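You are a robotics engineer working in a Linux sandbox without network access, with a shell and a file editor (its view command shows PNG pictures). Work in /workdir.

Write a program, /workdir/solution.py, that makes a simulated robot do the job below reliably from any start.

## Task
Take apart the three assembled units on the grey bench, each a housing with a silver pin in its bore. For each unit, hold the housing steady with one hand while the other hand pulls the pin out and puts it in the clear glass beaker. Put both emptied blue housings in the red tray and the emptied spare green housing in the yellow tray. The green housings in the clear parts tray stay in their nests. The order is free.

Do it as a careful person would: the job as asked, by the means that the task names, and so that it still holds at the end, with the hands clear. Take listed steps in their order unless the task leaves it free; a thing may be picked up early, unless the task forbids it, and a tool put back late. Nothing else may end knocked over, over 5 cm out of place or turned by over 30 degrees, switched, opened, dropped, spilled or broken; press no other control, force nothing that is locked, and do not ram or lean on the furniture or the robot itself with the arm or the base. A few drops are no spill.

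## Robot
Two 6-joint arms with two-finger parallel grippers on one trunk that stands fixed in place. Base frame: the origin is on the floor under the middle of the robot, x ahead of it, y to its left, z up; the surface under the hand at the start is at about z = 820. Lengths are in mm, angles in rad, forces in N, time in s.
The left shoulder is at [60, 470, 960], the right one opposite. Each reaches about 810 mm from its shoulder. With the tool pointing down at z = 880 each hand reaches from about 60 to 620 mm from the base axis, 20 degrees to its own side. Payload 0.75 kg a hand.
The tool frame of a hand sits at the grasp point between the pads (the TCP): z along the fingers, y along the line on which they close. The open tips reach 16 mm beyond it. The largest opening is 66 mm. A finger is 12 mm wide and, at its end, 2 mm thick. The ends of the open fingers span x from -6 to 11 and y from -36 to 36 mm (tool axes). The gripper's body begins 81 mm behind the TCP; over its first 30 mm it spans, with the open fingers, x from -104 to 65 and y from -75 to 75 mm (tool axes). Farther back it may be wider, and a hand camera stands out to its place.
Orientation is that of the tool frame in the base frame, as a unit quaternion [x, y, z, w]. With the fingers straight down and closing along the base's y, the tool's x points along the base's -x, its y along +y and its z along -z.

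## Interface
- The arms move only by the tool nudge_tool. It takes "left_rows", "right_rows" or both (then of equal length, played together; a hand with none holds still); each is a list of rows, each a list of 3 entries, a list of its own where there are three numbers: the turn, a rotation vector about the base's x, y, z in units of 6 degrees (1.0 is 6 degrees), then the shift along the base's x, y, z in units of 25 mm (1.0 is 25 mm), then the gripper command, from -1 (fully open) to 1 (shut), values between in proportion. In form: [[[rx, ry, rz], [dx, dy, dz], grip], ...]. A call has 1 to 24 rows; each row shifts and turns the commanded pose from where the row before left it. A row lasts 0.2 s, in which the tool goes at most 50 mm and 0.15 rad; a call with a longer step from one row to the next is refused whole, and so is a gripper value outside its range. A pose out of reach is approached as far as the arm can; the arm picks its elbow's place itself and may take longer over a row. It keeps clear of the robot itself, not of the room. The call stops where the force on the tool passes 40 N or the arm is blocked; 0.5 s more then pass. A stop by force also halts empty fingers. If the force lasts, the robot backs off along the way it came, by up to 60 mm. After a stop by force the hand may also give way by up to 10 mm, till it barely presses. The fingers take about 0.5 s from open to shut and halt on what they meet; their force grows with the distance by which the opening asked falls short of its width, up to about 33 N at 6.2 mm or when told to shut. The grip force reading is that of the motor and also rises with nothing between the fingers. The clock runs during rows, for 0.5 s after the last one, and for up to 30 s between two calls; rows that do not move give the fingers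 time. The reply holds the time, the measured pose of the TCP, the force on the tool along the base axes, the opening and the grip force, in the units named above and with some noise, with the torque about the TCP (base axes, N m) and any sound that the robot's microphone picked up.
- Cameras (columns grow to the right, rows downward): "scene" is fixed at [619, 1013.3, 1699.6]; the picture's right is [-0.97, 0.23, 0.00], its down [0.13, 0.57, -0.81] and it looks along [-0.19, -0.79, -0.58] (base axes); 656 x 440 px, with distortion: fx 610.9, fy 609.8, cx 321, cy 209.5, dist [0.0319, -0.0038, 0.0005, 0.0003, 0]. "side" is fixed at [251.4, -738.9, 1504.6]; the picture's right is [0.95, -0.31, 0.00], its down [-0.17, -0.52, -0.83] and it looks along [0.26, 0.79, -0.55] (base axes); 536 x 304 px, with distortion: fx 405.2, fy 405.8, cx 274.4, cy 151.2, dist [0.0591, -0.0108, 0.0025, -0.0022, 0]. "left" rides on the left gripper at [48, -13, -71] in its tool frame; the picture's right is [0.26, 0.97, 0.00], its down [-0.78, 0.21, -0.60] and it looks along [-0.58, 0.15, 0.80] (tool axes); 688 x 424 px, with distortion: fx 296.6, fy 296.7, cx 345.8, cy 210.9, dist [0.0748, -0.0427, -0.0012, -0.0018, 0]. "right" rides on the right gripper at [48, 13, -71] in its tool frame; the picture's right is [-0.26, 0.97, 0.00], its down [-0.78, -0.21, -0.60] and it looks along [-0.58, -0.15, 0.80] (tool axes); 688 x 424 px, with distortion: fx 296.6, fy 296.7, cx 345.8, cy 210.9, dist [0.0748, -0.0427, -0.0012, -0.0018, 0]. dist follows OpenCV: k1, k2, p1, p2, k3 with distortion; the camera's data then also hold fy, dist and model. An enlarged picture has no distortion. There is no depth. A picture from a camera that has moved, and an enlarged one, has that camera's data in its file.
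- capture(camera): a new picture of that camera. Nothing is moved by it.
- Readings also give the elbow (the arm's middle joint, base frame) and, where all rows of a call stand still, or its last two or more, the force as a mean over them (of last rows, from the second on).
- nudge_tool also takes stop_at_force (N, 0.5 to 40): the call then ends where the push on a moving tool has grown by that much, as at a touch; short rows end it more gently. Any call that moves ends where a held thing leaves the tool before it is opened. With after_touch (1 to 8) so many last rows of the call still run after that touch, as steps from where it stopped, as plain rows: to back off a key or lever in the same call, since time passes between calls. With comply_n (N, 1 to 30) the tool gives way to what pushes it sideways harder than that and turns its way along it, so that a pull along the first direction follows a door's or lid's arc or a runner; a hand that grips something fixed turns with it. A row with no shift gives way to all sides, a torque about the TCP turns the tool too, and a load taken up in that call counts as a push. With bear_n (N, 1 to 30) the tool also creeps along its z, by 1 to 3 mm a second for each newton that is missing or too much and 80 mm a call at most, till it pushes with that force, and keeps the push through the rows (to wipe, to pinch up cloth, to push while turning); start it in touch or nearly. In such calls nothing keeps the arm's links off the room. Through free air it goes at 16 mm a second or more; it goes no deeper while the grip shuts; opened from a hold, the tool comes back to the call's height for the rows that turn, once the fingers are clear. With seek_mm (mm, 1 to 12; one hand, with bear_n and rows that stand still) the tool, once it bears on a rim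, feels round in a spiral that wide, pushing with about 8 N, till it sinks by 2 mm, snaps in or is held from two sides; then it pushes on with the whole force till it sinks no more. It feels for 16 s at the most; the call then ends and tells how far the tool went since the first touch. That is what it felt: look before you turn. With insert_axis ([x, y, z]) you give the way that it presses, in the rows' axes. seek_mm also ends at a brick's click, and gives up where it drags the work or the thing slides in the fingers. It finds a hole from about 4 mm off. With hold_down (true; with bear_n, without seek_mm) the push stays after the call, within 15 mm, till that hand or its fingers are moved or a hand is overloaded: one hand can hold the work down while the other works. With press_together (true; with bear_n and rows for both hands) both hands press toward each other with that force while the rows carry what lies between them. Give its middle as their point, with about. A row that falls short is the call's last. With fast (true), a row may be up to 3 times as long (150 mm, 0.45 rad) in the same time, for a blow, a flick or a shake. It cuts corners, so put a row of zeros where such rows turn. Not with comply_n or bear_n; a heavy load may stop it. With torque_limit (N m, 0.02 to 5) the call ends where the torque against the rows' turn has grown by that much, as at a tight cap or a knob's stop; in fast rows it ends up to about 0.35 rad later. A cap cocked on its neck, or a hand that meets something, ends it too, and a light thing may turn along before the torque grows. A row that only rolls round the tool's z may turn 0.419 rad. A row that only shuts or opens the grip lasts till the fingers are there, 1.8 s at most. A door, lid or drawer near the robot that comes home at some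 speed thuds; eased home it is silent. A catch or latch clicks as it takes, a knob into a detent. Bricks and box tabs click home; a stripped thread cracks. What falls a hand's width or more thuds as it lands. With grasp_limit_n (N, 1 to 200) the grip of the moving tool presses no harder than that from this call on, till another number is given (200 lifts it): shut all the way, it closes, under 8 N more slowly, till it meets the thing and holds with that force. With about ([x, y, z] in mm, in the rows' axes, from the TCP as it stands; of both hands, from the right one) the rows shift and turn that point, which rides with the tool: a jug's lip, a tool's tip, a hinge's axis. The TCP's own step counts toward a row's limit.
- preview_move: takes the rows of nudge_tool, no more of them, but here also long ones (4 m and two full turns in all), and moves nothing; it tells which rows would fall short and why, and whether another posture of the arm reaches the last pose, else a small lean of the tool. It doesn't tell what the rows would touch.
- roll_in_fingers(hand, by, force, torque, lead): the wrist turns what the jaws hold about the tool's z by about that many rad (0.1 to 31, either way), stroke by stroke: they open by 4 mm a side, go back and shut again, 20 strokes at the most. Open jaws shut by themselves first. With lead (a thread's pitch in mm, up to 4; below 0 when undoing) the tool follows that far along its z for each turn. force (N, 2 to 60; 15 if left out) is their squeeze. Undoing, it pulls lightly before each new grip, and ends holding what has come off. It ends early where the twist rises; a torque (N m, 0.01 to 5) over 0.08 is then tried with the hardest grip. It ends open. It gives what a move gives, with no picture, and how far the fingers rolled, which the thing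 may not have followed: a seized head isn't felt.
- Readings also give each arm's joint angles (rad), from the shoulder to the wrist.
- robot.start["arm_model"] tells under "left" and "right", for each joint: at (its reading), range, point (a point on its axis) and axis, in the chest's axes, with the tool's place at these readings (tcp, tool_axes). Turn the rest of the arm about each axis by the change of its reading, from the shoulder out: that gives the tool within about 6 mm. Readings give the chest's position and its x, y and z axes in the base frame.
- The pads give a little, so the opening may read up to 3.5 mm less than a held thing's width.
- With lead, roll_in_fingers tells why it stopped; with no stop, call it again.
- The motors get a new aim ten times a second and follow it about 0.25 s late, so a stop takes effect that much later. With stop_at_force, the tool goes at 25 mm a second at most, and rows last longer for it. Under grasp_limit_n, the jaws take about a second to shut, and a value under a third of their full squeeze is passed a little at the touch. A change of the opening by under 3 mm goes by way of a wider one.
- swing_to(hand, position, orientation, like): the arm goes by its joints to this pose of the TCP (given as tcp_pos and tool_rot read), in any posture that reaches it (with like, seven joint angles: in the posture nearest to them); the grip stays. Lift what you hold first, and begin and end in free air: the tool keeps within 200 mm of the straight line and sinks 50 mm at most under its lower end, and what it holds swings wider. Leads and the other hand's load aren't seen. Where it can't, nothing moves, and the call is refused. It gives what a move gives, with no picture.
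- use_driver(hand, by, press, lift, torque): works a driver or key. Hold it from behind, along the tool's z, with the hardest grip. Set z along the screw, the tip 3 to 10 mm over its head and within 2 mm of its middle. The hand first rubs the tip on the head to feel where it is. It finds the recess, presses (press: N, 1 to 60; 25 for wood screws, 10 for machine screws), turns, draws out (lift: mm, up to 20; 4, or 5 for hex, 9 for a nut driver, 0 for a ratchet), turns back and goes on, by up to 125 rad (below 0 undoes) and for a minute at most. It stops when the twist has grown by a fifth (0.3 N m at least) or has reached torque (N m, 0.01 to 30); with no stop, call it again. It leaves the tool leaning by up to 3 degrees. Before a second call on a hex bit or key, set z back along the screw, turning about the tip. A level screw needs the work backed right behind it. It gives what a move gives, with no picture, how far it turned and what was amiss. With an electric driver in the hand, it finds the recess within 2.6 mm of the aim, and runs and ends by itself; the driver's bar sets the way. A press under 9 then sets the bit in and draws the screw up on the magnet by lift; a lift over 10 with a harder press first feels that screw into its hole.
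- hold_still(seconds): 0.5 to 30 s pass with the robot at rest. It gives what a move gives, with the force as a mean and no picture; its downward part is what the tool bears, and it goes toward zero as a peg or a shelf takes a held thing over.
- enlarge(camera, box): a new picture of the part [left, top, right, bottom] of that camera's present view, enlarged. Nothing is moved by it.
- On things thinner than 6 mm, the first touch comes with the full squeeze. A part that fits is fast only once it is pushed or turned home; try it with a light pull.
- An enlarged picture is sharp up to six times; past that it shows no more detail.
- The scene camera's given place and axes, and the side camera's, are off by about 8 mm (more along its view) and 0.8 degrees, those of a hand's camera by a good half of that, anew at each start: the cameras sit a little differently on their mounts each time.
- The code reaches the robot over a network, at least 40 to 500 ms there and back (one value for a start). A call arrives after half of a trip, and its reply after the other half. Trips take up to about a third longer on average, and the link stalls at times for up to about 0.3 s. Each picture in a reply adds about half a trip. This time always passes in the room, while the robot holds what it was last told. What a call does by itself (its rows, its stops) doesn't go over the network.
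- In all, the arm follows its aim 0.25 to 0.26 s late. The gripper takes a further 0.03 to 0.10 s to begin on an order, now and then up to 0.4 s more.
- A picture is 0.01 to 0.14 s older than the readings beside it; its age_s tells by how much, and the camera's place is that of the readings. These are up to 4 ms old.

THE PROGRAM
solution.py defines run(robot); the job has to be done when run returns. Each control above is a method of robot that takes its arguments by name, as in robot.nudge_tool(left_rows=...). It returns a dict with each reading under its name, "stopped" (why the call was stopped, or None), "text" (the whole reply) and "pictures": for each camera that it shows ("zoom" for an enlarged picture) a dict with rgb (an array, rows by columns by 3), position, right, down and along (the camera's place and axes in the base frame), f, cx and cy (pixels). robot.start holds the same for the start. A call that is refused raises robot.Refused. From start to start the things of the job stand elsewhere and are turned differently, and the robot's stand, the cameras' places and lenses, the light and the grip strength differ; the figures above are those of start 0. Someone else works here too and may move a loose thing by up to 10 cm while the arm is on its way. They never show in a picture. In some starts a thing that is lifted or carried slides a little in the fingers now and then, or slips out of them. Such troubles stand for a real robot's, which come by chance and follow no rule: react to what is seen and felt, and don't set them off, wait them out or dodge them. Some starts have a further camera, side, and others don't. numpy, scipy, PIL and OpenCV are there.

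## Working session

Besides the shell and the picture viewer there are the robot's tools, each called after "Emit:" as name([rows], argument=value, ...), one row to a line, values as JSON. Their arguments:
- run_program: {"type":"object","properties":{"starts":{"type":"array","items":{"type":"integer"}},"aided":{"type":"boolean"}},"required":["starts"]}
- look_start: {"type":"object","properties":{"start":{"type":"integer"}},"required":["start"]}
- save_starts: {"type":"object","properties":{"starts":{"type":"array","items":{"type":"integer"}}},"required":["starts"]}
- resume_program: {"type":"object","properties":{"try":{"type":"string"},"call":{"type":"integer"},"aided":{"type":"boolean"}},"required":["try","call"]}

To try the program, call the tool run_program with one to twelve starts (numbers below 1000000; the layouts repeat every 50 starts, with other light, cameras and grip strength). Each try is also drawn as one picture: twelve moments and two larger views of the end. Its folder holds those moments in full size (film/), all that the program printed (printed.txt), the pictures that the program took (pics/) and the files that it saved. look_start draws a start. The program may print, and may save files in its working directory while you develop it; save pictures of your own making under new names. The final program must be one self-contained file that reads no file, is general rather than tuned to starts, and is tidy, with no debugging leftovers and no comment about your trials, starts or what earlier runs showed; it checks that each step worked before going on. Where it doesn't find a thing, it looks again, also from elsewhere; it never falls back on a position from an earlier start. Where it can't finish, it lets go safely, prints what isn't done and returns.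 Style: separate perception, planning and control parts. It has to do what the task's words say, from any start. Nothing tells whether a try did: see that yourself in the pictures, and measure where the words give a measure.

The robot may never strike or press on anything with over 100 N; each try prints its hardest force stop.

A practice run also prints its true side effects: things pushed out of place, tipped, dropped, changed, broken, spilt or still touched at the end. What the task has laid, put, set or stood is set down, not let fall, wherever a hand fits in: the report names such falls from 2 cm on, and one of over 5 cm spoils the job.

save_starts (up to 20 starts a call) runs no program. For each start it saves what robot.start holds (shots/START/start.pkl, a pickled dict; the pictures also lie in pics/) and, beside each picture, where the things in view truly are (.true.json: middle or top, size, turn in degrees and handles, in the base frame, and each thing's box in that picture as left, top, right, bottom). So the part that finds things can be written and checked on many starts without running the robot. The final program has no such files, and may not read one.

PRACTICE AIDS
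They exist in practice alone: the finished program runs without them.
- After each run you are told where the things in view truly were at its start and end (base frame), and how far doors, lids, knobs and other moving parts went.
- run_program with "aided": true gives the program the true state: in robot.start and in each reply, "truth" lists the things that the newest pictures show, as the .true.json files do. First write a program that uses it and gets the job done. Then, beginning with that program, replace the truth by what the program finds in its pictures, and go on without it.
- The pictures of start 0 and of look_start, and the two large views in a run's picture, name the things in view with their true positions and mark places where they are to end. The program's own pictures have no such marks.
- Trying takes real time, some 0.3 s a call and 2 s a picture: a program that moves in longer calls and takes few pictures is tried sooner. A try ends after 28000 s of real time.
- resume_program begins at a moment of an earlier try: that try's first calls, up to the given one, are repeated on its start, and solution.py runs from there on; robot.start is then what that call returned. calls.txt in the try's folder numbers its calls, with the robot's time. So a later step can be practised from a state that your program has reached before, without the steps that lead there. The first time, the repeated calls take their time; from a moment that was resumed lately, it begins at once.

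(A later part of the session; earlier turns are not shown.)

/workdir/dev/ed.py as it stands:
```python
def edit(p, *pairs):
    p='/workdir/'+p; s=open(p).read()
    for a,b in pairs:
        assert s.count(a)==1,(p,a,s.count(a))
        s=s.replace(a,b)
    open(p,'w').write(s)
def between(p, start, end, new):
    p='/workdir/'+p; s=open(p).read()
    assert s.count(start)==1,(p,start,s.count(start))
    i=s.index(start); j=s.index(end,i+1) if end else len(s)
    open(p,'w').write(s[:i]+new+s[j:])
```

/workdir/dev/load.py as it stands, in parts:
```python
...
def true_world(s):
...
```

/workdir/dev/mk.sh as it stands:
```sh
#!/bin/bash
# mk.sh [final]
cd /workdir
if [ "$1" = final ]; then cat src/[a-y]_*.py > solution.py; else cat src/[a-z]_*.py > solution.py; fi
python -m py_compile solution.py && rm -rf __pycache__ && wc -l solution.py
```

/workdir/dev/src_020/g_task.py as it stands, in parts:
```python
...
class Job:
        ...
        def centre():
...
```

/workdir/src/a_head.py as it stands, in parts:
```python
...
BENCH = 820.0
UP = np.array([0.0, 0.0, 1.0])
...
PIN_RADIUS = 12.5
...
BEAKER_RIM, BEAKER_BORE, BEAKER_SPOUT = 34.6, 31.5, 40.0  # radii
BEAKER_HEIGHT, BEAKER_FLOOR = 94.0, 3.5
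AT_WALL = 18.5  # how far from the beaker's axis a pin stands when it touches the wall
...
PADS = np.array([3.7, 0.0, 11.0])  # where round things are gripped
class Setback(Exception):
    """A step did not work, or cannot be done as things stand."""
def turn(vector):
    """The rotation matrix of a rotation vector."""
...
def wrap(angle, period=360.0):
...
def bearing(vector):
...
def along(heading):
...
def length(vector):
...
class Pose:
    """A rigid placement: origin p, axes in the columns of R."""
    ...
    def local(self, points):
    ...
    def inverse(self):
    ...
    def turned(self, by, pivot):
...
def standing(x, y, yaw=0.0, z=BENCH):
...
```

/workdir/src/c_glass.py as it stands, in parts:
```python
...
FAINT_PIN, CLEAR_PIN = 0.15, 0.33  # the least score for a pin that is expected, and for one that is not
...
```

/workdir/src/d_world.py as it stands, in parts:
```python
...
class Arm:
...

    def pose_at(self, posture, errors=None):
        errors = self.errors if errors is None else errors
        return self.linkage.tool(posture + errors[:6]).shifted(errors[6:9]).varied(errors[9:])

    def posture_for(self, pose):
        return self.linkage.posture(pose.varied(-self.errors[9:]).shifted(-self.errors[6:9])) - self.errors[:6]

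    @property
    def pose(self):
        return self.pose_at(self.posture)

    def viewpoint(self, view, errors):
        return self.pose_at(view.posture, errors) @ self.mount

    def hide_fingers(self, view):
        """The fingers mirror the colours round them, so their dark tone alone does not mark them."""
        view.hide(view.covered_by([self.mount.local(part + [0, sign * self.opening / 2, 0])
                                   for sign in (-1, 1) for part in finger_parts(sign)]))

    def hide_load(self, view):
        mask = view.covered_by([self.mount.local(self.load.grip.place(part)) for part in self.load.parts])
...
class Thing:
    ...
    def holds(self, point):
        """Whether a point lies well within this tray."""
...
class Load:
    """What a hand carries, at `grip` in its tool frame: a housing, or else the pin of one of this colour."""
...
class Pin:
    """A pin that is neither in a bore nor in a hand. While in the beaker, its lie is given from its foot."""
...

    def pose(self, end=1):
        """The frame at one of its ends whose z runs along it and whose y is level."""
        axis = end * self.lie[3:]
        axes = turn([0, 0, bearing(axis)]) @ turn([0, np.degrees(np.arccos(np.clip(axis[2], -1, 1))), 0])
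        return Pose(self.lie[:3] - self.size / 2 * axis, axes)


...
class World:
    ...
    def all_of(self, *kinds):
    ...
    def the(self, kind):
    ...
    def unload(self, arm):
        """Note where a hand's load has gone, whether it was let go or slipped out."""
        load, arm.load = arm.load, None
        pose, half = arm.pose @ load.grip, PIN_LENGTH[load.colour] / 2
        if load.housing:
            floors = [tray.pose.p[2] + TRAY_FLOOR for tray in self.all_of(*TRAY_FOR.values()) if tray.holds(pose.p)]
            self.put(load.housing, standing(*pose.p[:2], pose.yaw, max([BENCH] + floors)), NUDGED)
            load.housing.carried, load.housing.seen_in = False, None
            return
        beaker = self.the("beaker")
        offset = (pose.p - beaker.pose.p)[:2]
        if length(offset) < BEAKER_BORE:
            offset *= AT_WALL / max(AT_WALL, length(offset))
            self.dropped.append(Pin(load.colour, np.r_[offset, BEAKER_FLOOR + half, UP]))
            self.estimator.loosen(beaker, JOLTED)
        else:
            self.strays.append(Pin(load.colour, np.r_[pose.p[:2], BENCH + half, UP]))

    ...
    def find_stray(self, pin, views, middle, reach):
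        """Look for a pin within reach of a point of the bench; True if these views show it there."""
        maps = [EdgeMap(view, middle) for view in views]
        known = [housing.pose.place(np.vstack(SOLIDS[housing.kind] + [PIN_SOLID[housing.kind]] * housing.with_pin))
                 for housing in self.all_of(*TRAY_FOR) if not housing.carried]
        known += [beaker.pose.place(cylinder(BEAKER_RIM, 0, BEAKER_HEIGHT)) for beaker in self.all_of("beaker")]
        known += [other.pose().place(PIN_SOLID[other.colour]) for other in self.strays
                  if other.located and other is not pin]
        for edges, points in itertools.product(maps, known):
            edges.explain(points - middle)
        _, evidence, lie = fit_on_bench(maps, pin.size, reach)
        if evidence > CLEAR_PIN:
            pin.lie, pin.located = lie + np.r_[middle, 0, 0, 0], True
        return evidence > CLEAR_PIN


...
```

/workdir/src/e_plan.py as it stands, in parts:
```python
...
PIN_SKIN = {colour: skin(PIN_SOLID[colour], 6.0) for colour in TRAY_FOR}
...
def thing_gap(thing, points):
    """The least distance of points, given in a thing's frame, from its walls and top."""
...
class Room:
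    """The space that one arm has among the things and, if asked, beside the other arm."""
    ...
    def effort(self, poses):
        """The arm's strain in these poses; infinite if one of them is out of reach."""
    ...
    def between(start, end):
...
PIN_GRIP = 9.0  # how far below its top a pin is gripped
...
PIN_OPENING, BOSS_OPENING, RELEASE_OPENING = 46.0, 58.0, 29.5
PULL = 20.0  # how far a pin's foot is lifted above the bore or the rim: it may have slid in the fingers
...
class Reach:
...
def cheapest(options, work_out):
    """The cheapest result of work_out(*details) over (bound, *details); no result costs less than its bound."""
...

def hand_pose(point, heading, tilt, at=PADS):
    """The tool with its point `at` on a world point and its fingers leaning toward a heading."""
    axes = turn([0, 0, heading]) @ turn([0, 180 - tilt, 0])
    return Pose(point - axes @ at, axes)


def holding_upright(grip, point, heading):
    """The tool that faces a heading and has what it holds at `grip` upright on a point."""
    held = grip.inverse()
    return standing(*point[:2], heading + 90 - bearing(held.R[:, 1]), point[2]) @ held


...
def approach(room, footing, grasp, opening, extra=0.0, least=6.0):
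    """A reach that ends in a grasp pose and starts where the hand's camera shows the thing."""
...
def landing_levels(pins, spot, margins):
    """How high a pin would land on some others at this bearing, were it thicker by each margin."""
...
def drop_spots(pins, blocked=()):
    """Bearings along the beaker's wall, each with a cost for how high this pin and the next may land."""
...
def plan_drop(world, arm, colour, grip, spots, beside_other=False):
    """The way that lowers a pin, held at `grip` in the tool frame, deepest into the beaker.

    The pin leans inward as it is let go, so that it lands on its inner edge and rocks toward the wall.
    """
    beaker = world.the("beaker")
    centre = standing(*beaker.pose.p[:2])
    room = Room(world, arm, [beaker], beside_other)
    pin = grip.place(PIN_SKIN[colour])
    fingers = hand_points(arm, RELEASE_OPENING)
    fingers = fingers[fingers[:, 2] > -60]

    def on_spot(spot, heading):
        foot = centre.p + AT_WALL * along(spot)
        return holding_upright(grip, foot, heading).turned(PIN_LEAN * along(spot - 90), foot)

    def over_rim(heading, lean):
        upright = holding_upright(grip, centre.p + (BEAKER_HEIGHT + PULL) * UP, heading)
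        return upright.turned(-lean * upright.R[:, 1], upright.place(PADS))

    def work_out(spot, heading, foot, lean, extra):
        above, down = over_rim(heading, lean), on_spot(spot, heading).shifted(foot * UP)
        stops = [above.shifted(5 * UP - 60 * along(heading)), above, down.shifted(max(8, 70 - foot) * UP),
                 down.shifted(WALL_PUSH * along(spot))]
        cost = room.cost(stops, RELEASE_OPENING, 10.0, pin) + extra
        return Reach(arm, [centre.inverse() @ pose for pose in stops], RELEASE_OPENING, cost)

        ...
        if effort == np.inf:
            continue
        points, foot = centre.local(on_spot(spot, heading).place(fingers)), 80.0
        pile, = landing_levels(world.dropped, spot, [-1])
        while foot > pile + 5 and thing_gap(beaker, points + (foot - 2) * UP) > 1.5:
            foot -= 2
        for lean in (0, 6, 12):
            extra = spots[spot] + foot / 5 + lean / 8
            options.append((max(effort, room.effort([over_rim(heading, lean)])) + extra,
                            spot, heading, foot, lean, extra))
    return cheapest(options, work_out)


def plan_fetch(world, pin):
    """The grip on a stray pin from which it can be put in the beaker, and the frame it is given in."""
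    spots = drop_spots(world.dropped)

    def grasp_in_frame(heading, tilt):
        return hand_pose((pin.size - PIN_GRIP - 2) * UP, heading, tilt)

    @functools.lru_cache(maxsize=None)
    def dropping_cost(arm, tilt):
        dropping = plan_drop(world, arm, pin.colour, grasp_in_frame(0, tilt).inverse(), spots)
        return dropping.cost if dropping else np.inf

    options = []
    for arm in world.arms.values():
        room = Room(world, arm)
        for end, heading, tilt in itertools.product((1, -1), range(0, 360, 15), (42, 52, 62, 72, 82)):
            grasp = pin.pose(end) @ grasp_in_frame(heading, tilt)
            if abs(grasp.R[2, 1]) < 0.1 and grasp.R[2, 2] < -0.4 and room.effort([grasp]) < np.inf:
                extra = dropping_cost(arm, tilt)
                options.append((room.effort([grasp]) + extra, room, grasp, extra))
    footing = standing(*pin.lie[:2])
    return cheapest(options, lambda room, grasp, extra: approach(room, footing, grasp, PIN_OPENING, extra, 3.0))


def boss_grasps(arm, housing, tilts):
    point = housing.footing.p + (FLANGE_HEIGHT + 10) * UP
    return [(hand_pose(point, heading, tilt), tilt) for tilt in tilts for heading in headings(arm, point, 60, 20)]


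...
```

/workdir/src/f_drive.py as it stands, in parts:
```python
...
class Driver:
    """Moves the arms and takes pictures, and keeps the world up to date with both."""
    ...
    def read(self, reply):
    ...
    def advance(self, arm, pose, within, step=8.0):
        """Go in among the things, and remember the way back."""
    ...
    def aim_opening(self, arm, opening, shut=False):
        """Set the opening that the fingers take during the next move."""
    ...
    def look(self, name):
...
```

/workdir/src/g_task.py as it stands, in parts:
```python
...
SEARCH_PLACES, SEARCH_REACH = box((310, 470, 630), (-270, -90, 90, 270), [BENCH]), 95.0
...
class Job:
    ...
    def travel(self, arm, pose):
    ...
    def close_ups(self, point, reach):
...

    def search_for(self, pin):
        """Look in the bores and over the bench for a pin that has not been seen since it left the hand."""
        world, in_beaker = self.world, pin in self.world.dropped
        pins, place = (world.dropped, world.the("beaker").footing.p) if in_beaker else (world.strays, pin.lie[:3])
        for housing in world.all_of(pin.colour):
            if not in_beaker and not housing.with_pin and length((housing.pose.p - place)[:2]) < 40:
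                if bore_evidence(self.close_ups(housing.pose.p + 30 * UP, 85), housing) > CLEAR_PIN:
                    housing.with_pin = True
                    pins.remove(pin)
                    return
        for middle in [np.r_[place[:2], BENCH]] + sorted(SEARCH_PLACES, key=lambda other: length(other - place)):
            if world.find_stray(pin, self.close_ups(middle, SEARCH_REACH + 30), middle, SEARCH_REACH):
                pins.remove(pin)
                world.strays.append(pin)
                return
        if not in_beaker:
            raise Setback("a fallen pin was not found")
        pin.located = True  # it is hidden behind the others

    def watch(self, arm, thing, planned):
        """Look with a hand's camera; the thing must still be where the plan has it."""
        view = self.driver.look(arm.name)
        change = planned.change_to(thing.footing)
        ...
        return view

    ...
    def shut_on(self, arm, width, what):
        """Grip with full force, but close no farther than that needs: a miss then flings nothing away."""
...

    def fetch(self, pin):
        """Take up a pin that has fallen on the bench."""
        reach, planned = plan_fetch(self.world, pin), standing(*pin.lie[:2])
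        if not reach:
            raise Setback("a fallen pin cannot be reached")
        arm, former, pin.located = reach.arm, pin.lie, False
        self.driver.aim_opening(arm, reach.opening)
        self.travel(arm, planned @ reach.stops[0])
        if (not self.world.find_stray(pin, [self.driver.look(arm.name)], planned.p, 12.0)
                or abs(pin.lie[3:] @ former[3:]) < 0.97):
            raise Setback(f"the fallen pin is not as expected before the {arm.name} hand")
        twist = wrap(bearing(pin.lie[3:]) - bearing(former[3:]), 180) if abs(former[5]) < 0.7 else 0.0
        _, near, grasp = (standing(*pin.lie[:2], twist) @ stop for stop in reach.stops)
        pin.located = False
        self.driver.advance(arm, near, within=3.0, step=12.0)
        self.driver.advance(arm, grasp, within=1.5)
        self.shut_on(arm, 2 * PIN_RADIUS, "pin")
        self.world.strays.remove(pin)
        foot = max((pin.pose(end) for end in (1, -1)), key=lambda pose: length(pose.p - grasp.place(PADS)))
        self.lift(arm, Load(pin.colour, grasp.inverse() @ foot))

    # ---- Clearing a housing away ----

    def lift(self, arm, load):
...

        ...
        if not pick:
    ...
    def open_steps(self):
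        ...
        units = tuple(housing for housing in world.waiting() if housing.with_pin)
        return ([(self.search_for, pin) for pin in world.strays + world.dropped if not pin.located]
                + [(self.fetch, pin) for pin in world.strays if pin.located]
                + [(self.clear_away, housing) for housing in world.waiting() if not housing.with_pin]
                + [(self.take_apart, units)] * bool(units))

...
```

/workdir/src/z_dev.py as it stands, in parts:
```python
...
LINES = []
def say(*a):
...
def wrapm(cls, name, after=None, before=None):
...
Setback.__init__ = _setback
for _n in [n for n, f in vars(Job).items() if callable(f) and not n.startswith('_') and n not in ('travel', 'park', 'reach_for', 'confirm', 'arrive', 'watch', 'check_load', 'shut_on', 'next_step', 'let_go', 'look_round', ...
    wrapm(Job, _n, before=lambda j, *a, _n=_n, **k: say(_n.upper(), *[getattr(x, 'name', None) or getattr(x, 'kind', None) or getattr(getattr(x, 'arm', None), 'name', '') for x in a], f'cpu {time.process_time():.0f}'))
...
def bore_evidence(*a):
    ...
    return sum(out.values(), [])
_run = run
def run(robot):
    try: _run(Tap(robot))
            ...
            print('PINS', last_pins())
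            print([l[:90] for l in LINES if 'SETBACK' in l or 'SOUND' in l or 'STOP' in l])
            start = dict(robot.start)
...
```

```bash
cd /workdir && cat > /tmp/e4.py <<'E'
import sys; sys.path.insert(0,'dev')
from ed import *
edit('src/d_world.py',
 ('if length(offset) < BEAKER_BORE:\n            offset *=','if length(offset) < AT_WALL + 6:\n            offset *='),
 ('''    def pose(self, end=1):''','''    @property
    def footing(self):
        """The place on the bench below its middle, turned along it if it has toppled."""
        return standing(*self.lie[:2], bearing(self.lie[3:]) if abs(self.lie[5]) < 0.9 else 0.0)

    def pose(self, end=1):'''),
 ('''            pin.lie, pin.located = lie + np.r_[middle, 0, 0, 0], True
''','''            pin.lie = np.r_[middle + lie[:3], np.copysign(1, lie[3:] @ pin.lie[3:]) * lie[3:]]
'''))
edit('src/e_plan.py',
 ('''    footing = standing(*pin.lie[:2])
    return cheapest(options, lambda room, grasp, extra: approach(room, footing, grasp, PIN_OPENING, extra, 3.0))''',
  '''    return cheapest(options, lambda room, grasp, extra: approach(room, pin.footing, grasp, PIN_OPENING, extra, 3.0))'''),
 ('''"""The grip on a stray pin from which it can be put in the beaker, and the frame it is given in."""''','''"""The grip on a stray pin from which it can be put in the beaker."""'''),
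 ('''    def over_rim(heading, lean):
        upright = holding_upright(grip, centre.p + (BEAKER_HEIGHT + PULL) * UP, heading)
''','''    def over_rim(spot, heading, lean):
        upright = holding_upright(grip, centre.p + (BEAKER_HEIGHT + PULL) * UP + aside * along(spot), heading)
'''),
 ('over_rim(heading, lean), on_spot','over_rim(spot, heading, lean), on_spot'),
 ('room.effort([over_rim(heading, lean)])','room.effort([over_rim(spot, heading, lean)])'),
 ('''    fingers = fingers[fingers[:, 2] > -60]
''','''    fingers = fingers[fingers[:, 2] > -60]
    summit, = landing_levels(world.dropped, 0, [np.inf])
    aside = np.interp(summit, (65, 90), (3, AT_WALL - 2))  # over the rim; a high pile is passed at the wall
'''))
P='src/g_task.py'
between(P,'    def search_for(self, pin):','    def watch(','''    def shows_pin(self, pin, middle):
        return self.world.find_stray(pin, self.close_ups(middle, SEARCH_REACH + 30), middle, SEARCH_REACH)

    def look_beside_beaker(self, pin):
        """A pin that does not show in the beaker is hidden behind the others, unless it lies outside."""
        if self.shows_pin(pin, self.world.the("beaker").footing.p):
            self.world.dropped.remove(pin)
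            self.world.strays.append(pin)
        pin.located = True

    def search_for(self, pin):
        """Look for a fallen pin in the bore below where it slipped, then farther and farther round."""
        place = pin.footing.p
        for housing in self.world.all_of(pin.colour):
            if (not housing.with_pin and length(housing.pose.p - place) < 40
                    and bore_evidence(self.close_ups(housing.pose.p + 30 * UP, 85), housing) > CLEAR_PIN):
                housing.with_pin = True
                self.world.strays.remove(pin)
                return
        pin.located = any(self.shows_pin(pin, middle) for middle in
                          [place] + sorted(SEARCH_PLACES, key=lambda middle: length(middle - place)))

''')
between(P,'    def fetch(self, pin):','    # ---- Clearing a housing away','''    def fetch(self, pin):
        """Take up a pin that has fallen on the bench; if that fails, it is searched for anew."""
        reach, planned, pin.located = plan_fetch(self.world, pin), pin.footing, False
        if not reach:
            raise Setback("a fallen pin cannot be reached")
        arm = reach.arm
        self.driver.aim_opening(arm, reach.opening)
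        self.travel(arm, planned @ reach.stops[0])
        if (not self.world.find_stray(pin, [self.driver.look(arm.name)], planned.p, 12.0)
                or abs(wrap(pin.footing.yaw - planned.yaw)) > 15):
            raise Setback(f"the {arm.name} hand's camera does not show the fallen pin as expected")
        _, near, grasp = (pin.footing @ stop for stop in reach.stops)
        self.driver.advance(arm, near, within=3.0, step=12.0)
        self.driver.advance(arm, grasp, within=1.5)
        self.shut_on(arm, 2 * PIN_RADIUS, "pin")
        self.world.strays.remove(pin)
        foot = max(pin.pose(1), pin.pose(-1), key=lambda end: length(end.p - grasp.place(PADS)))
        self.lift(arm, Load(pin.colour, grasp.inverse() @ foot))

''')
edit(P,('''        return ([(self.search_for, pin) for pin in world.strays + world.dropped if not pin.located]
                + [(self.fetch, pin) for pin in world.strays if pin.located]
''','''        return ([(self.look_beside_beaker, pin) for pin in world.dropped if not pin.located]
                + [(self.fetch if pin.located else self.search_for, pin) for pin in world.strays]
'''))
edit('src/z_dev.py',("'undone', 'work')","'undone', 'work', 'shows_pin')"),
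("_run = run\n","""SAB = dict(pin=0, housing=0)
_send = Driver.send
RNG = np.random.default_rng(int(time.time() * 1000) % 100000)
def send(d, arm, aims, restarts=2):
    load = arm.load
    kind = load and ('housing' if load.housing else 'pin')
    if load and SAB[kind] > 0:
        if not hasattr(load, 'fuse'): load.fuse = RNG.integers(0, 7 if kind == 'pin' else 5) if load.colour + kind != getattr(d, 'last_sab', '') else -1; d.last_sab = ''
        load.fuse -= 1
        if load.fuse == -1 and len(aims) > 0:
            SAB[kind] -= 1; d.last_sab = load.colour + kind
            cut = int(RNG.integers(len(aims) // 2, len(aims))) + 1
            _send(d, arm, aims[:cut]); say('SABOTAGE', kind, (arm.pose @ load.grip).p)
            d.robot.nudge_tool(**{arm.name + '_rows': [[[0, 0, 0], [0, 0, 0], 1 - 2 * (load.width + 6) / 66]]})
            aims = [d.aim[arm]] * 3
    return _send(d, arm, aims, restarts)
Driver.send = send
TILES = False
wrapm(Job, 'finish', after=lambda r, j: TILES and [j.close_ups(m, SEARCH_REACH + 30) for m in SEARCH_PLACES])
_run = run
"""))
E
python /tmp/e4.py; cat > dev/t_fetch.py <<'E'
exec(open('/workdir/dev/load.py').read())
rng=np.random.default_rng(int(sys.argv[2])); ok=n=0
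for s in eval(sys.argv[1]):
    w=true_world(s)
    for k in range(8):
        while True:
            pin=Pin('blue',np.r_[rng.uniform(320,650),rng.uniform(-220,220),BENCH+12.5,along(rng.uniform(0,180))])
            pts=pin.pose().place(PIN_SKIN['blue'])
            gaps=[thing_gap(t,t.footing.local(pts)) for t in w.things]
            if min(gaps)>0 and length((pin.lie[:3]-w.the('beaker').pose.p)[:2])>40: break
        t0=time.time(); r=plan_fetch(w,pin); n+=1; ok+=bool(r)
        if not r: print(s,pin.lie[:2],round(pin.footing.yaw),'gap',round(min(gaps)),w.things[np.argmin(gaps)],'in tray' if any(t.holds(pin.lie[:3]) for t in w.all_of('red','yellow')) else '',f'{time.time()-t0:.0f}s',flush=True)
print(ok,'of',n)
E
(OMP_NUM_THREADS=1 timeout 550 python dev/t_fetch.py "range(0,5)" 1 > /tmp/a.txt 2>&1 & OMP_NUM_THREADS=1 timeout 550 python dev/t_fetch.py "range(5,10)" 2 > /tmp/b.txt 2>&1; wait); cat /tmp/a.txt /tmp/b.txt
```

```text
0 [637.3  98.9] 97 gap 51 beaker  0s
0 [488.1   4.8] 136 gap 12 beaker  0s
1 [ 579.7 -135.7] 144 gap 3 red tray in tray 1s
1 [604.2 165.7] 85 gap 23 yellow tray in tray 1s
1 [ 638.  -153.8] 87 gap 5 red tray in tray 0s
1 [592.9 169.6] 119 gap 12 yellow tray in tray 1s
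2 [ 594.3 -192.4] 149 gap 3 red tray in tray 1s
2 [432.8  19.2] 35 gap 19 blue housing  1s
2 [ 648.7 -113. ] 46 gap 3 red tray in tray 0s
2 [640.7 120.9] 142 gap 44 yellow tray  0s
3 [573.7  11.3] 27 gap 18 beaker  1s
3 [597.6 -48.4] 175 gap 34 red tray  0s
3 [526.3  85.2] 94 gap 19 yellow tray  1s
4 [467.4 -56.4] 86 gap 9 beaker  1s
4 [448.  128.3] 109 gap 2 green housing  1s
25 of 40
5 [537.   27.4] 27 gap 34 beaker  1s
6 [417.7 188. ] 141 gap 21 yellow tray  1s
6 [644.  -23.8] 57 gap 33 beaker  0s
7 [ 492.7 -217. ] 27 gap 9 red tray  0s
7 [447.3 -23.5] 145 gap 1 blue housing  1s
8 [ 631.5 -112.3] 115 gap 26 red tray in tray 0s
8 [548.6 172.2] 43 gap 11 yellow tray in tray 1s
8 [637.   92.6] 133 gap 15 yellow tray  1s
8 [ 641.  -102.2] 47 gap 26 red tray in tray 1s
8 [ 634.1 -152.5] 93 gap 13 red tray in tray 0s
9 [ 555.9 -115.5] 14 gap 13 red tray in tray 1s
9 [382.8 -11.6] 33 gap 4 blue housing  1s
9 [583.7  50.5] 51 gap 13 beaker  0s
9 [641.1 -68.1] 121 gap 2 red tray  0s
26 of 40
```

```bash
cd /workdir && cat > /tmp/e5.py <<'E'
import sys; sys.path.insert(0,'dev')
from ed import *
P='src/e_plan.py'
edit(P,('heading + 90 - bearing(held.R[:, 1])','heading - bearing(held.R[:, 2])'),
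 ('upright.turned(-lean * upright.R[:, 1], upright.place(PADS))','upright.turned(lean * along(heading - 90), upright.place(PADS))'))
between(P,'def plan_fetch(','def boss_grasps(','''def plan_fetch(world, pin):
    """The grip near either end of a stray pin from which it can be put in the beaker."""
    spots = drop_spots(world.dropped)

    def end_grasp(heading, tilt, roll):
        return hand_pose((pin.size - PIN_GRIP - 2) * UP, heading, tilt, np.zeros(3)) @ standing(0, 0, roll, 0) @ Pose(-PADS, np.eye(3))

    @functools.lru_cache(maxsize=None)
    def dropping_cost(arm, tilt, roll):
        dropping = plan_drop(world, arm, pin.colour, end_grasp(0, tilt, roll).inverse(), spots)
        return dropping.cost if dropping else np.inf

    def work_out(room, grasp, extra):
        return (approach(room, pin.footing, grasp, PIN_OPENING, extra, 3.0)
                or approach(room, pin.footing, grasp, PIN_OPENING - 10, extra + 4, 1.0))

    options = []
    for arm, end, heading, tilt, roll in itertools.product(world.arms.values(), (1, -1), range(0, 360, 15),
                                                           (42, 52, 62, 72, 82, 90), (0, 180)):
        room, grasp = Room(world, arm), pin.pose(end) @ end_grasp(heading, tilt, roll)
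        if abs(grasp.R[2, 1]) < 0.1 and grasp.R[2, 2] < -0.4 and room.effort([grasp]) < np.inf:
            extra = dropping_cost(arm, tilt, roll) + roll / 90
            options.append((room.effort([grasp]) + extra, room, grasp, extra))
    return cheapest(options, work_out)


''')
edit(P,('''def hand_pose(point, heading, tilt, at=PADS):
    """The tool with its point `at` on a world point and its fingers leaning toward a heading."""
    axes = turn([0, 0, heading]) @ turn([0, 180 - tilt, 0])
''','''def hand_pose(point, heading, tilt, at=PADS, roll=0):
    """The tool with its point `at` on a world point and its fingers leaning toward a heading."""
    axes = turn([0, 0, heading]) @ turn([0, 180 - tilt, 0]) @ turn([0, 0, roll])
'''),("heading, tilt, np.zeros(3)) @ standing(0, 0, roll, 0) @ Pose(-PADS, np.eye(3))","heading, tilt, roll=roll)"))
E
python /tmp/e5.py; (OMP_NUM_THREADS=1 timeout 550 python dev/t_fetch.py "range(0,5)" 1 > /tmp/a.txt 2>&1 & OMP_NUM_THREADS=1 timeout 550 python dev/t_fetch.py "range(5,10)" 2 > /tmp/b.txt 2>&1; wait); cat /tmp/a.txt /tmp/b.txt
```

```text
0 [637.3  98.9] 97 gap 51 beaker  1s
1 [ 579.7 -135.7] 144 gap 3 red tray in tray 2s
1 [ 638.  -153.8] 87 gap 5 red tray in tray 2s
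1 [592.9 169.6] 119 gap 12 yellow tray in tray 3s
2 [ 594.3 -192.4] 149 gap 3 red tray in tray 3s
3 [573.7  11.3] 27 gap 18 beaker  2s
3 [597.6 -48.4] 175 gap 34 red tray  2s
3 [526.3  85.2] 94 gap 19 yellow tray  3s
4 [467.4 -56.4] 86 gap 9 beaker  5s
31 of 40
6 [644.  -23.8] 57 gap 33 beaker  2s
7 [447.3 -23.5] 145 gap 1 blue housing  3s
8 [ 631.5 -112.3] 115 gap 26 red tray in tray 1s
8 [637.   92.6] 133 gap 15 yellow tray  2s
8 [ 634.1 -152.5] 93 gap 13 red tray in tray 1s
9 [ 555.9 -115.5] 14 gap 13 red tray in tray 2s
9 [641.1 -68.1] 121 gap 2 red tray  1s
33 of 40
```

```bash
cd /workdir && cat > /tmp/e6.py <<'E'
import sys; sys.path.insert(0,'dev')
from ed import *
edit('src/e_plan.py',("if abs(grasp.R[2, 1]) < 0.1 and","if abs(grasp.R[2, 1]) < 0.27 and"),("dropping_cost(arm, tilt, roll) + roll / 90","dropping_cost(arm, tilt, roll) + roll / 90 + 20 * abs(grasp.R[2, 1])"))
edit('src/z_dev.py',("SAB = dict(pin=0, housing=0)","SAB = dict(pin=3, housing=2)"),("TILES = False","TILES = True"),("print([l[:90] for l in LINES if 'SETBACK' in l or 'SOUND' in l or 'STOP' in l])","print([l[:80] for l in LINES if 'SETBACK' in l or 'SOUND' in l or ('STOP' in l and 'left the tool' not in l) or 'SABO' in l])"))
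E
python /tmp/e6.py; dev/mk.sh
```

```text
2410 solution.py
```

Emit:
run_program(starts=[50,52,54,56,58,59], aided=true)

```text
start 50: the program ran to its end; ended at 900 s after 585 calls; force stops 0; side effects: bearing housing was let fall 5 cm into its place; picture: runs/022_start50/film.png
truly, at the start (base frame, mm): bearing housing middle [360.0, -150.0, 831.0], turned -90.0 degrees; aluminium pin middle [360.0, -150.0, 848.0], turned -90.0 degrees; lab beaker middle [569.0, 2.0, 867.0], turned 123.0 degrees; bearing housing middle [360.0, -20.0, 831.0], turned -90.0 degrees; aluminium pin middle [360.0, -20.0, 848.0], turned -90.0 degrees; spare bearing housing middle [360.0, 110.0, 830.0], turned -90.0 degrees; short aluminium pin middle [360.0, 110.0, 844.0], turned -90.0 degrees; reject tray middle [622.0, -177.0, 837.0], turned -10.0 degrees; hold tray middle [478.0, 173.0, 837.0], turned -177.0 degrees; inspect button middle [555.0, 312.0, 880.0], slid to -0.0 (shut 0.0, open 4.0); laptop power plug middle [540.0, -347.0, 865.0], turned 90.0 degrees
truly, at the end (base frame, mm): bearing housing middle [642.0, -134.0, 835.0], turned 169.0 degrees; aluminium pin middle [559.0, -15.0, 852.0], turned -111.0 degrees; lab beaker middle [568.0, 0.0, 867.0], turned 123.0 degrees; bearing housing middle [616.0, -201.0, 835.0], turned -119.0 degrees; aluminium pin middle [374.0, 49.0, 833.0], turned 3.0 degrees; spare bearing housing middle [362.0, 108.0, 830.0], turned -91.0 degrees; short aluminium pin middle [394.0, 167.0, 833.0], turned 0.0 degrees; reject tray middle [622.0, -177.0, 837.0], turned -10.0 degrees; hold tray middle [478.0, 173.0, 837.0], turned -177.0 degrees; laptop power plug middle [540.0, -347.0, 865.0], turned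 90.0 degrees; inspect button middle [555.0, 312.0, 880.0], slid to -0.0 (shut 0.0, open 4.0); camera data plug middle [540.0, -433.0, 877.0], turned 90.0 degrees; recipe dial middle [555.0, 367.0, 880.0], turned to -45.0 degrees (shut -45.0, open 45.0); beacon switch middle [555.0, 422.0, 880.0], turned to 90.0 degrees (shut 0.0, open 90.0)
truly, parts that move: inspect button slides from 0 (shut) to 4 (open) mm: -0 at the start, -0 to -0 on the way, -0 at the end; recipe dial turns from -45 (shut) to 45 (open) degrees: -45 at the start, -45 to -45 on the way, -45 at the end; beacon switch turns from 0 (shut) to 90 (open) degrees: 90 at the start, 90 to 90 on the way, 90 at the end; camera switch turns from 0 (shut) to 90 (open) degrees: 90 at the start, 90 to 90 on the way, 90 at the end
Not done: a green housing is not in its tray
Not done: a pin fell and is not in the beaker
Not done: a pin fell and is not in the beaker
PINS ['r17 z32 t180', 'r200 z13 t90', 'r241 z13 t90']
['[36] SABOTAGE pin [ 361.7 -125.5  891. ]', '[38] SETBACK the left hand lost its load', '[72] SETBACK a fallen pin cannot be reached', '[82] SETBACK a fallen pin cannot be reached', '[92] SETBACK a fallen pin cannot be reached', '[102] SETBACK a fallen pin cannot be reached', '[119] SABOTAGE housing [ 647.8 -138.9  870.4]', '[121] SETBACK the right hand lost its load', '[146] SABOTAGE pin [364.   11.1 897.5]', '[148] SETBACK the left hand lost its load', '[180] SETBACK the left hand did not get to its place', '[248] SABOTAGE housing [ 620.3 -205.8  871.9]', '[250] SETBACK the right hand lost its load', '[276] SABOTAGE pin [362.1 130.4 880.7]', '[278] SETBACK the left hand lost its load', '[424] SETBACK the left hand lost its load', '[434] SETBACK the green housing is no longer before the left hand',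 '[445] SETBACK the green housing is no longer before the left hand', '[455] SETBACK the green housing is no longer before the left hand', '[467] SETBACK a fallen pin cannot be reached', '[477] SETBACK a fallen pin cannot be reached', '[487] SETBACK a fallen pin cannot be reached', '[497] SETBACK a fallen pin cannot be reached']

start 52: the program ran to its end; ended at 414 s after 260 calls; force stops 0; side effects: bearing housing was let fall 5 cm into its place; picture: runs/022_start52/film.png
truly, at the start (base frame, mm): bearing housing middle [360.0, -100.0, 831.0], turned -90.0 degrees; aluminium pin middle [360.0, -100.0, 848.0], turned -90.0 degrees; lab beaker middle [564.0, 32.0, 867.0], turned 140.0 degrees; bearing housing middle [360.0, 30.0, 831.0], turned -90.0 degrees; aluminium pin middle [360.0, 30.0, 848.0], turned -90.0 degrees; spare bearing housing middle [360.0, 160.0, 830.0], turned -90.0 degrees; short aluminium pin middle [360.0, 160.0, 844.0], turned -90.0 degrees; reject tray middle [620.0, -133.0, 837.0], turned -6.0 degrees; hold tray middle [516.0, 236.0, 837.0], turned -82.0 degrees; laptop power plug middle [540.0, -297.0, 865.0], turned 90.0 degrees; inspect button middle [555.0, 362.0, 880.0], slid to -0.0 (shut 0.0, open 4.0)
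truly, at the end (base frame, mm): bearing housing middle [639.0, -196.0, 835.0], turned 175.0 degrees; lab beaker middle [564.0, 30.0, 867.0], turned 139.0 degrees; bearing housing middle [635.0, -133.0, 835.0], turned -123.0 degrees; aluminium pin middle [577.0, 43.0, 853.0], turned 94.0 degrees; spare bearing housing middle [543.0, 240.0, 834.0], turned -70.0 degrees; short aluminium pin middle [558.0, 25.0, 883.0], turned 77.0 degrees; reject tray middle [620.0, -133.0, 837.0], turned -6.0 degrees; hold tray middle [516.0, 236.0, 837.0], turned -82.0 degrees; laptop power plug middle [540.0, -297.0, 865.0], turned 90.0 degrees; camera data plug middle [540.0, -383.0, 877.0], turned 90.0 degrees; inspect button middle [555.0, 362.0, 880.0], slid to -0.0 (shut 0.0, open 4.0); recipe dial middle [555.0, 417.0, 880.0], turned to -45.0 degrees (shut -45.0, open 45.0); beacon switch middle [555.0, 472.0, 880.0], turned to 90.0 degrees (shut 0.0, open 90.0)
truly, parts that move: inspect button slides from 0 (shut) to 4 (open) mm: -0 at the start, -0 to -0 on the way, -0 at the end; recipe dial turns from -45 (shut) to 45 (open) degrees: -45 at the start, -45 to -45 on the way, -45 at the end; beacon switch turns from 0 (shut) to 90 (open) degrees: 90 at the start, 90 to 90 on the way, 90 at the end; camera switch turns from 0 (shut) to 90 (open) degrees: 90 at the start, 90 to 90 on the way, 90 at the end
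PINS ['r8 z63 t134', 'r8 z33 t46', 'r18 z33 t1']
['[42] SABOTAGE pin [565.8  27.2 920.1]', '[44] SETBACK the left hand lost its load', '[65] SABOTAGE housing [ 564.  -160.7  893.7]', '[67] SETBACK the right hand lost its load', '[92] SABOTAGE pin [488.9   9.5 944.5]', "[93] SOUND ['heard: thud, thud']", '[94] SETBACK the left hand lost its load', '[161] SABOTAGE housing [ 634.6 -135.3  841.7]', '[199] SABOTAGE pin [552.7  52.  934.9]', '[201] SETBACK the left hand lost its load']

start 54: the program ran to its end; ended at 394 s after 296 calls; force stops 0; side effects: pin is still touched; bearing housing was let fall 4 cm into its place; picture: runs/022_start54/film.png
truly, at the start (base frame, mm): bearing housing middle [410.0, -150.0, 831.0], turned -90.0 degrees; aluminium pin middle [410.0, -150.0, 848.0], turned -90.0 degrees; lab beaker middle [529.0, -56.0, 867.0], turned -62.0 degrees; bearing housing middle [410.0, -20.0, 831.0], turned -90.0 degrees; aluminium pin middle [410.0, -20.0, 848.0], turned -90.0 degrees; spare bearing housing middle [410.0, 110.0, 830.0], turned -90.0 degrees; short aluminium pin middle [410.0, 110.0, 844.0], turned -90.0 degrees; reject tray middle [696.0, -208.0, 837.0], turned 2.0 degrees; hold tray middle [623.0, 134.0, 837.0], turned 117.0 degrees
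truly, at the end (base frame, mm): bearing housing middle [686.0, -255.0, 835.0], turned 168.0 degrees; aluminium pin middle [557.0, 153.0, 836.0], turned -86.0 degrees; lab beaker middle [529.0, -56.0, 867.0], turned -62.0 degrees; bearing housing middle [412.0, -19.0, 831.0], turned -89.0 degrees; aluminium pin middle [169.0, 307.0, 1034.0], turned 165.0 degrees; spare bearing housing middle [410.0, 110.0, 830.0], turned -90.0 degrees; short aluminium pin middle [410.0, 110.0, 844.0], turned -90.0 degrees; reject tray middle [696.0, -208.0, 837.0], turned 2.0 degrees; hold tray middle [623.0, 142.0, 837.0], turned 112.0 degrees
truly, parts that move: inspect button slides from 0 (shut) to 4 (open) mm: -0 at the start, -0 to -0 on the way, -0 at the end; recipe dial turns from -45 (shut) to 45 (open) degrees: -45 at the start, -45 to -45 on the way, -45 at the end; beacon switch turns from 0 (shut) to 90 (open) degrees: 90 at the start, 90 to 90 on the way, 90 at the end; camera switch turns from 0 (shut) to 90 (open) degrees: 90 at the start, 90 to 90 on the way, 90 at the end
Not done: a blue housing is not in its tray
Not done: a green housing still has its pin
Not done: a pin fell and is not in the beaker
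Not done: the left hand still holds a part
PINS ['r211 z16 t90', 'r511 z214 t47', 'r204 z24 t0']
['[36] SABOTAGE pin [537.2  36.7 981.5]', "[37] SOUND ['heard: thud']", '[38] SETBACK the left hand lost its load', '[56] SETBACK a fallen pin cannot be reached', '[66] SETBACK a fallen pin cannot be reached', '[76] SETBACK a fallen pin cannot be reached', '[86] SETBACK a fallen pin cannot be reached', '[103] SABOTAGE housing [ 689.2 -254.8  864.5]', '[105] SETBACK the right hand lost its load', '[137] SABOTAGE pin [453.8 -31.8 931.3]', '[139] SETBACK the left hand lost its load', "[172] SETBACK the left hand's camera does not show the beaker", "[181] SETBACK the left hand's camera does not show the beaker", "[190] SETBACK the left hand's camera does not show the beaker", "[199] SETBACK the left hand's camera does not show the beaker", '[204] SETBACK the left hand has no place for its load', '[208] SETBACK the left hand has no place for its load', '[212] SETBACK the left hand has no place for its load', '[216] SETBACK the left hand has no place for its load', "[224] SETBACK the left hand's camera does not show the beaker", "[233] SETBACK the left hand's camera does not show the beaker", "[242] SETBACK the left hand's camera does not show the beaker", "[251] SETBACK the left hand's camera does not show the beaker", '[256] SETBACK the left hand has no place for its load', '[260] SETBACK the left hand has no place for its load', '[264] SETBACK the left hand has no place for its load', '[268] SETBACK the left hand has no place for its load', '[272] SETBACK the left hand has no place for its load', '[272] SETBACK the left hand has no place for its load']

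start 56: the program ran to its end; ended at 609 s after 332 calls; force stops 0; side effects: none; picture: runs/022_start56/film.png
truly, at the start (base frame, mm): bearing housing middle [410.0, -150.0, 831.0], turned -90.0 degrees; aluminium pin middle [410.0, -150.0, 848.0], turned -90.0 degrees; lab beaker middle [553.0, -8.0, 867.0], turned -92.0 degrees; bearing housing middle [410.0, -20.0, 831.0], turned -90.0 degrees; aluminium pin middle [410.0, -20.0, 848.0], turned -90.0 degrees; spare bearing housing middle [410.0, 110.0, 830.0], turned -90.0 degrees; short aluminium pin middle [410.0, 110.0, 844.0], turned -90.0 degrees; reject tray middle [563.0, -198.0, 837.0], turned -118.0 degrees; hold tray middle [559.0, 158.0, 837.0], turned -96.0 degrees
truly, at the end (base frame, mm): bearing housing middle [542.0, -180.0, 835.0], turned -101.0 degrees; aluminium pin middle [527.0, -3.0, 852.0], turned -134.0 degrees; lab beaker middle [545.0, -2.0, 867.0], turned -95.0 degrees; bearing housing middle [608.0, -227.0, 835.0], turned -105.0 degrees; aluminium pin middle [552.0, 7.0, 852.0], turned 7.0 degrees; spare bearing housing middle [560.0, 156.0, 834.0], turned -78.0 degrees; short aluminium pin middle [548.0, -21.0, 848.0], turned -74.0 degrees; reject tray middle [568.0, -203.0, 837.0], turned -120.0 degrees; hold tray middle [559.0, 158.0, 837.0], turned -96.0 degrees
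truly, parts that move: inspect button slides from 0 (shut) to 4 (open) mm: -0 at the start, -0 to -0 on the way, -0 at the end; recipe dial turns from -45 (shut) to 45 (open) degrees: -45 at the start, -45 to -45 on the way, -45 at the end; beacon switch turns from 0 (shut) to 90 (open) degrees: 90 at the start, 90 to 90 on the way, 90 at the end; camera switch turns from 0 (shut) to 90 (open) degrees: 90 at the start, 90 to 90 on the way, 90 at the end
PINS ['r18 z32 t0', 'r11 z32 t180', 'r19 z28 t0']
['[40] SABOTAGE pin [521.6 -28.6 948.8]', '[42] SETBACK the right hand lost its load', '[65] SETBACK the right hand lost its load', '[85] SETBACK the right hand lost its load', '[100] SETBACK the left arm cannot follow its path', '[166] SABOTAGE housing [ 612.8 -224.8  869.9]', '[168] SETBACK the right hand lost its load', '[198] SABOTAGE pin [542.1  -2.1 922. ]', '[200] SETBACK the right hand lost its load', '[223] SABOTAGE housing [ 550.5 -188.3  841.8]', '[225] SETBACK the right hand lost its load']

start 58: the program ran to its end; ended at 652 s after 399 calls; force stops 0; side effects: blue housing was dropped, not set down; bearing housing was let fall 5 cm into its place; picture: runs/022_start58/film.png
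truly, at the start (base frame, mm): bearing housing middle [360.0, -100.0, 831.0], turned -90.0 degrees; aluminium pin middle [360.0, -100.0, 848.0], turned -90.0 degrees; lab beaker middle [507.0, 22.0, 867.0], turned 85.0 degrees; bearing housing middle [360.0, 30.0, 831.0], turned -90.0 degrees; aluminium pin middle [360.0, 30.0, 848.0], turned -90.0 degrees; spare bearing housing middle [360.0, 160.0, 830.0], turned -90.0 degrees; short aluminium pin middle [360.0, 160.0, 844.0], turned -90.0 degrees; reject tray middle [641.0, -106.0, 837.0], turned 9.0 degrees; hold tray middle [592.0, 189.0, 837.0], turned 110.0 degrees; laptop power plug middle [540.0, -297.0, 865.0], turned 90.0 degrees; inspect button middle [555.0, 362.0, 880.0], slid to -0.0 (shut 0.0, open 4.0); recipe dial middle [555.0, 417.0, 880.0], turned to -45.0 degrees (shut -45.0, open 45.0); camera data plug middle [540.0, -383.0, 877.0], turned 90.0 degrees
truly, at the end (base frame, mm): bearing housing middle [630.0, -156.0, 835.0], turned -74.0 degrees; aluminium pin middle [516.0, 6.0, 852.0], turned -56.0 degrees; lab beaker middle [509.0, 21.0, 867.0], turned 85.0 degrees; bearing housing middle [632.0, -86.0, 835.0], turned -55.0 degrees; aluminium pin middle [407.0, 67.0, 833.0], turned -118.0 degrees; spare bearing housing middle [617.0, 197.0, 834.0], turned -70.0 degrees; short aluminium pin middle [506.0, 35.0, 900.0], turned -122.0 degrees; reject tray middle [641.0, -106.0, 837.0], turned 9.0 degrees; hold tray middle [592.0, 189.0, 837.0], turned 110.0 degrees; laptop power plug middle [540.0, -297.0, 865.0], turned 90.0 degrees; camera data plug middle [540.0, -383.0, 877.0], turned 90.0 degrees; inspect button middle [555.0, 362.0, 880.0], slid to -0.0 (shut 0.0, open 4.0);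 recipe dial middle [555.0, 417.0, 880.0], turned to -45.0 degrees (shut -45.0, open 45.0)
truly, parts that move: inspect button slides from 0 (shut) to 4 (open) mm: -0 at the start, -0 to -0 on the way, -0 at the end; recipe dial turns from -45 (shut) to 45 (open) degrees: -45 at the start, -45 to -45 on the way, -45 at the end; beacon switch turns from 0 (shut) to 90 (open) degrees: 90 at the start, 90 to 90 on the way, 90 at the end; camera switch turns from 0 (shut) to 90 (open) degrees: 90 at the start, 90 to 90 on the way, 90 at the end
Not done: a pin fell and is not in the beaker
PINS ['r17 z32 t0', 'r112 z13 t90', 'r14 z80 t23']
['[37] SABOTAGE pin [ 361.3 -103.1  844. ]', '[39] SETBACK the left hand lost its load', '[114] SABOTAGE housing [ 362.3 -103.   858. ]', '[116] SETBACK the right hand lost its load', '[126] SETBACK the blue housing has been moved', '[179] SABOTAGE pin [465.2  35.  937.8]', "[180] SOUND ['heard: thud']", '[181] SETBACK the left hand lost its load', '[211] SETBACK a fallen pin cannot be reached', '[221] SETBACK a fallen pin cannot be reached', '[231] SETBACK a fallen pin cannot be reached', '[241] SETBACK a fallen pin cannot be reached', '[259] SABOTAGE housing [632.5 -92.2 876.5]', '[261] SETBACK the right hand lost its load', '[296] SABOTAGE pin [512.3  22.6 934.2]', '[298] SETBACK the right hand lost its load', '[341] SETBACK a fallen pin cannot be reached', '[351] SETBACK a fallen pin cannot be reached', '[361] SETBACK a fallen pin cannot be reached', '[371] SETBACK a fallen pin cannot be reached']

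start 59: the program ran to its end; ended at 660 s after 424 calls; force stops 0; side effects: short pin is still touched; picture: runs/022_start59/film.png
truly, at the start (base frame, mm): bearing housing middle [360.0, -100.0, 831.0], turned -90.0 degrees; aluminium pin middle [360.0, -100.0, 848.0], turned -90.0 degrees; lab beaker middle [639.0, 15.0, 867.0], turned 18.0 degrees; bearing housing middle [360.0, 30.0, 831.0], turned -90.0 degrees; aluminium pin middle [360.0, 30.0, 848.0], turned -90.0 degrees; spare bearing housing middle [360.0, 160.0, 830.0], turned -90.0 degrees; short aluminium pin middle [360.0, 160.0, 844.0], turned -90.0 degrees; reject tray middle [551.0, -148.0, 837.0], turned 103.0 degrees; hold tray middle [545.0, 216.0, 837.0], turned 82.0 degrees; inspect button middle [555.0, 362.0, 880.0], slid to -0.0 (shut 0.0, open 4.0); recipe dial middle [555.0, 417.0, 880.0], turned to -45.0 degrees (shut -45.0, open 45.0); laptop power plug middle [540.0, -297.0, 865.0], turned 90.0 degrees; beacon switch middle [555.0, 472.0, 880.0], turned to 90.0 degrees (shut 0.0, open 90.0)
truly, at the end (base frame, mm): bearing housing middle [510.0, -157.0, 835.0], turned -95.0 degrees; aluminium pin middle [624.0, 21.0, 852.0], turned 160.0 degrees; lab beaker middle [640.0, 14.0, 867.0], turned 16.0 degrees; bearing housing middle [579.0, -155.0, 835.0], turned -158.0 degrees; aluminium pin middle [653.0, 9.0, 904.0], turned -36.0 degrees; spare bearing housing middle [360.0, 159.0, 830.0], turned -90.0 degrees; short aluminium pin middle [172.0, 312.0, 1037.0], turned -164.0 degrees; reject tray middle [551.0, -148.0, 837.0], turned 103.0 degrees; hold tray middle [545.0, 216.0, 837.0], turned 82.0 degrees; laptop power plug middle [540.0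, -297.0, 865.0], turned 90.0 degrees; camera data plug middle [540.0, -383.0, 877.0], turned 90.0 degrees; inspect button middle [555.0, 362.0, 880.0], slid to -0.0 (shut 0.0, open 4.0); recipe dial middle [555.0, 417.0, 880.0], turned to -45.0 degrees (shut -45.0, open 45.0); beacon switch middle [555.0, 472.0, 880.0], turned to 90.0 degrees (shut 0.0, open 90.0)
truly, parts that move: inspect button slides from 0 (shut) to 4 (open) mm: -0 at the start, -0 to -0 on the way, -0 at the end; recipe dial turns from -45 (shut) to 45 (open) degrees: -45 at the start, -45 to -45 on the way, -45 at the end; beacon switch turns from 0 (shut) to 90 (open) degrees: 90 at the start, 90 to 90 on the way, 90 at the end; camera switch turns from 0 (shut) to 90 (open) degrees: 90 at the start, 90 to 90 on the way, 90 at the end
Not done: a green housing is not in its tray
Not done: the left hand still holds a part
PINS ['r17 z32 t0', 'r14 z84 t25', 'r555 z217 t50']
['[39] SABOTAGE pin [543.5  33.8 911.2]', "[40] SOUND ['heard: thud']", '[41] SETBACK the left hand lost its load', '[114] SABOTAGE housing [ 515.1 -158.4  836.3]', '[157] SABOTAGE pin [642.5  19.6 931.5]', '[159] SETBACK the left hand lost its load', '[177] SABOTAGE housing [369.   33.7 876.9]', '[179] SETBACK the right hand lost its load', '[227] SABOTAGE pin [366.6 192.2 897.3]', '[229] SETBACK the left hand lost its load', '[255] SETBACK the left hand lost its load', "[272] SETBACK the left hand's camera does not show the fallen pin as expected", "[300] SETBACK the left hand's camera does not show the beaker", "[309] SETBACK the left hand's camera does not show the beaker", "[318] SETBACK the left hand's camera does not show the beaker", "[327] SETBACK the left hand's camera does not show the beaker", '[332] SETBACK the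 left hand has no place for its load', '[336] SETBACK the left hand has no place for its load', '[340] SETBACK the left hand has no place for its load', '[344] SETBACK the left hand has no place for its load', "[352] SETBACK the left hand's camera does not show the beaker", "[361] SETBACK the left hand's camera does not show the beaker", "[370] SETBACK the left hand's camera does not show the beaker", "[379] SETBACK the left hand's camera does not show the beaker", '[384] SETBACK the left hand has no place for its load', '[388] SETBACK the left hand has no place for its load', '[392] SETBACK the left hand has no place for its load', '[396] SETBACK the left hand has no place for its load', '[400] SETBACK the left hand has no place for its load', '[400] SETBACK the left hand has no place for its load']
```

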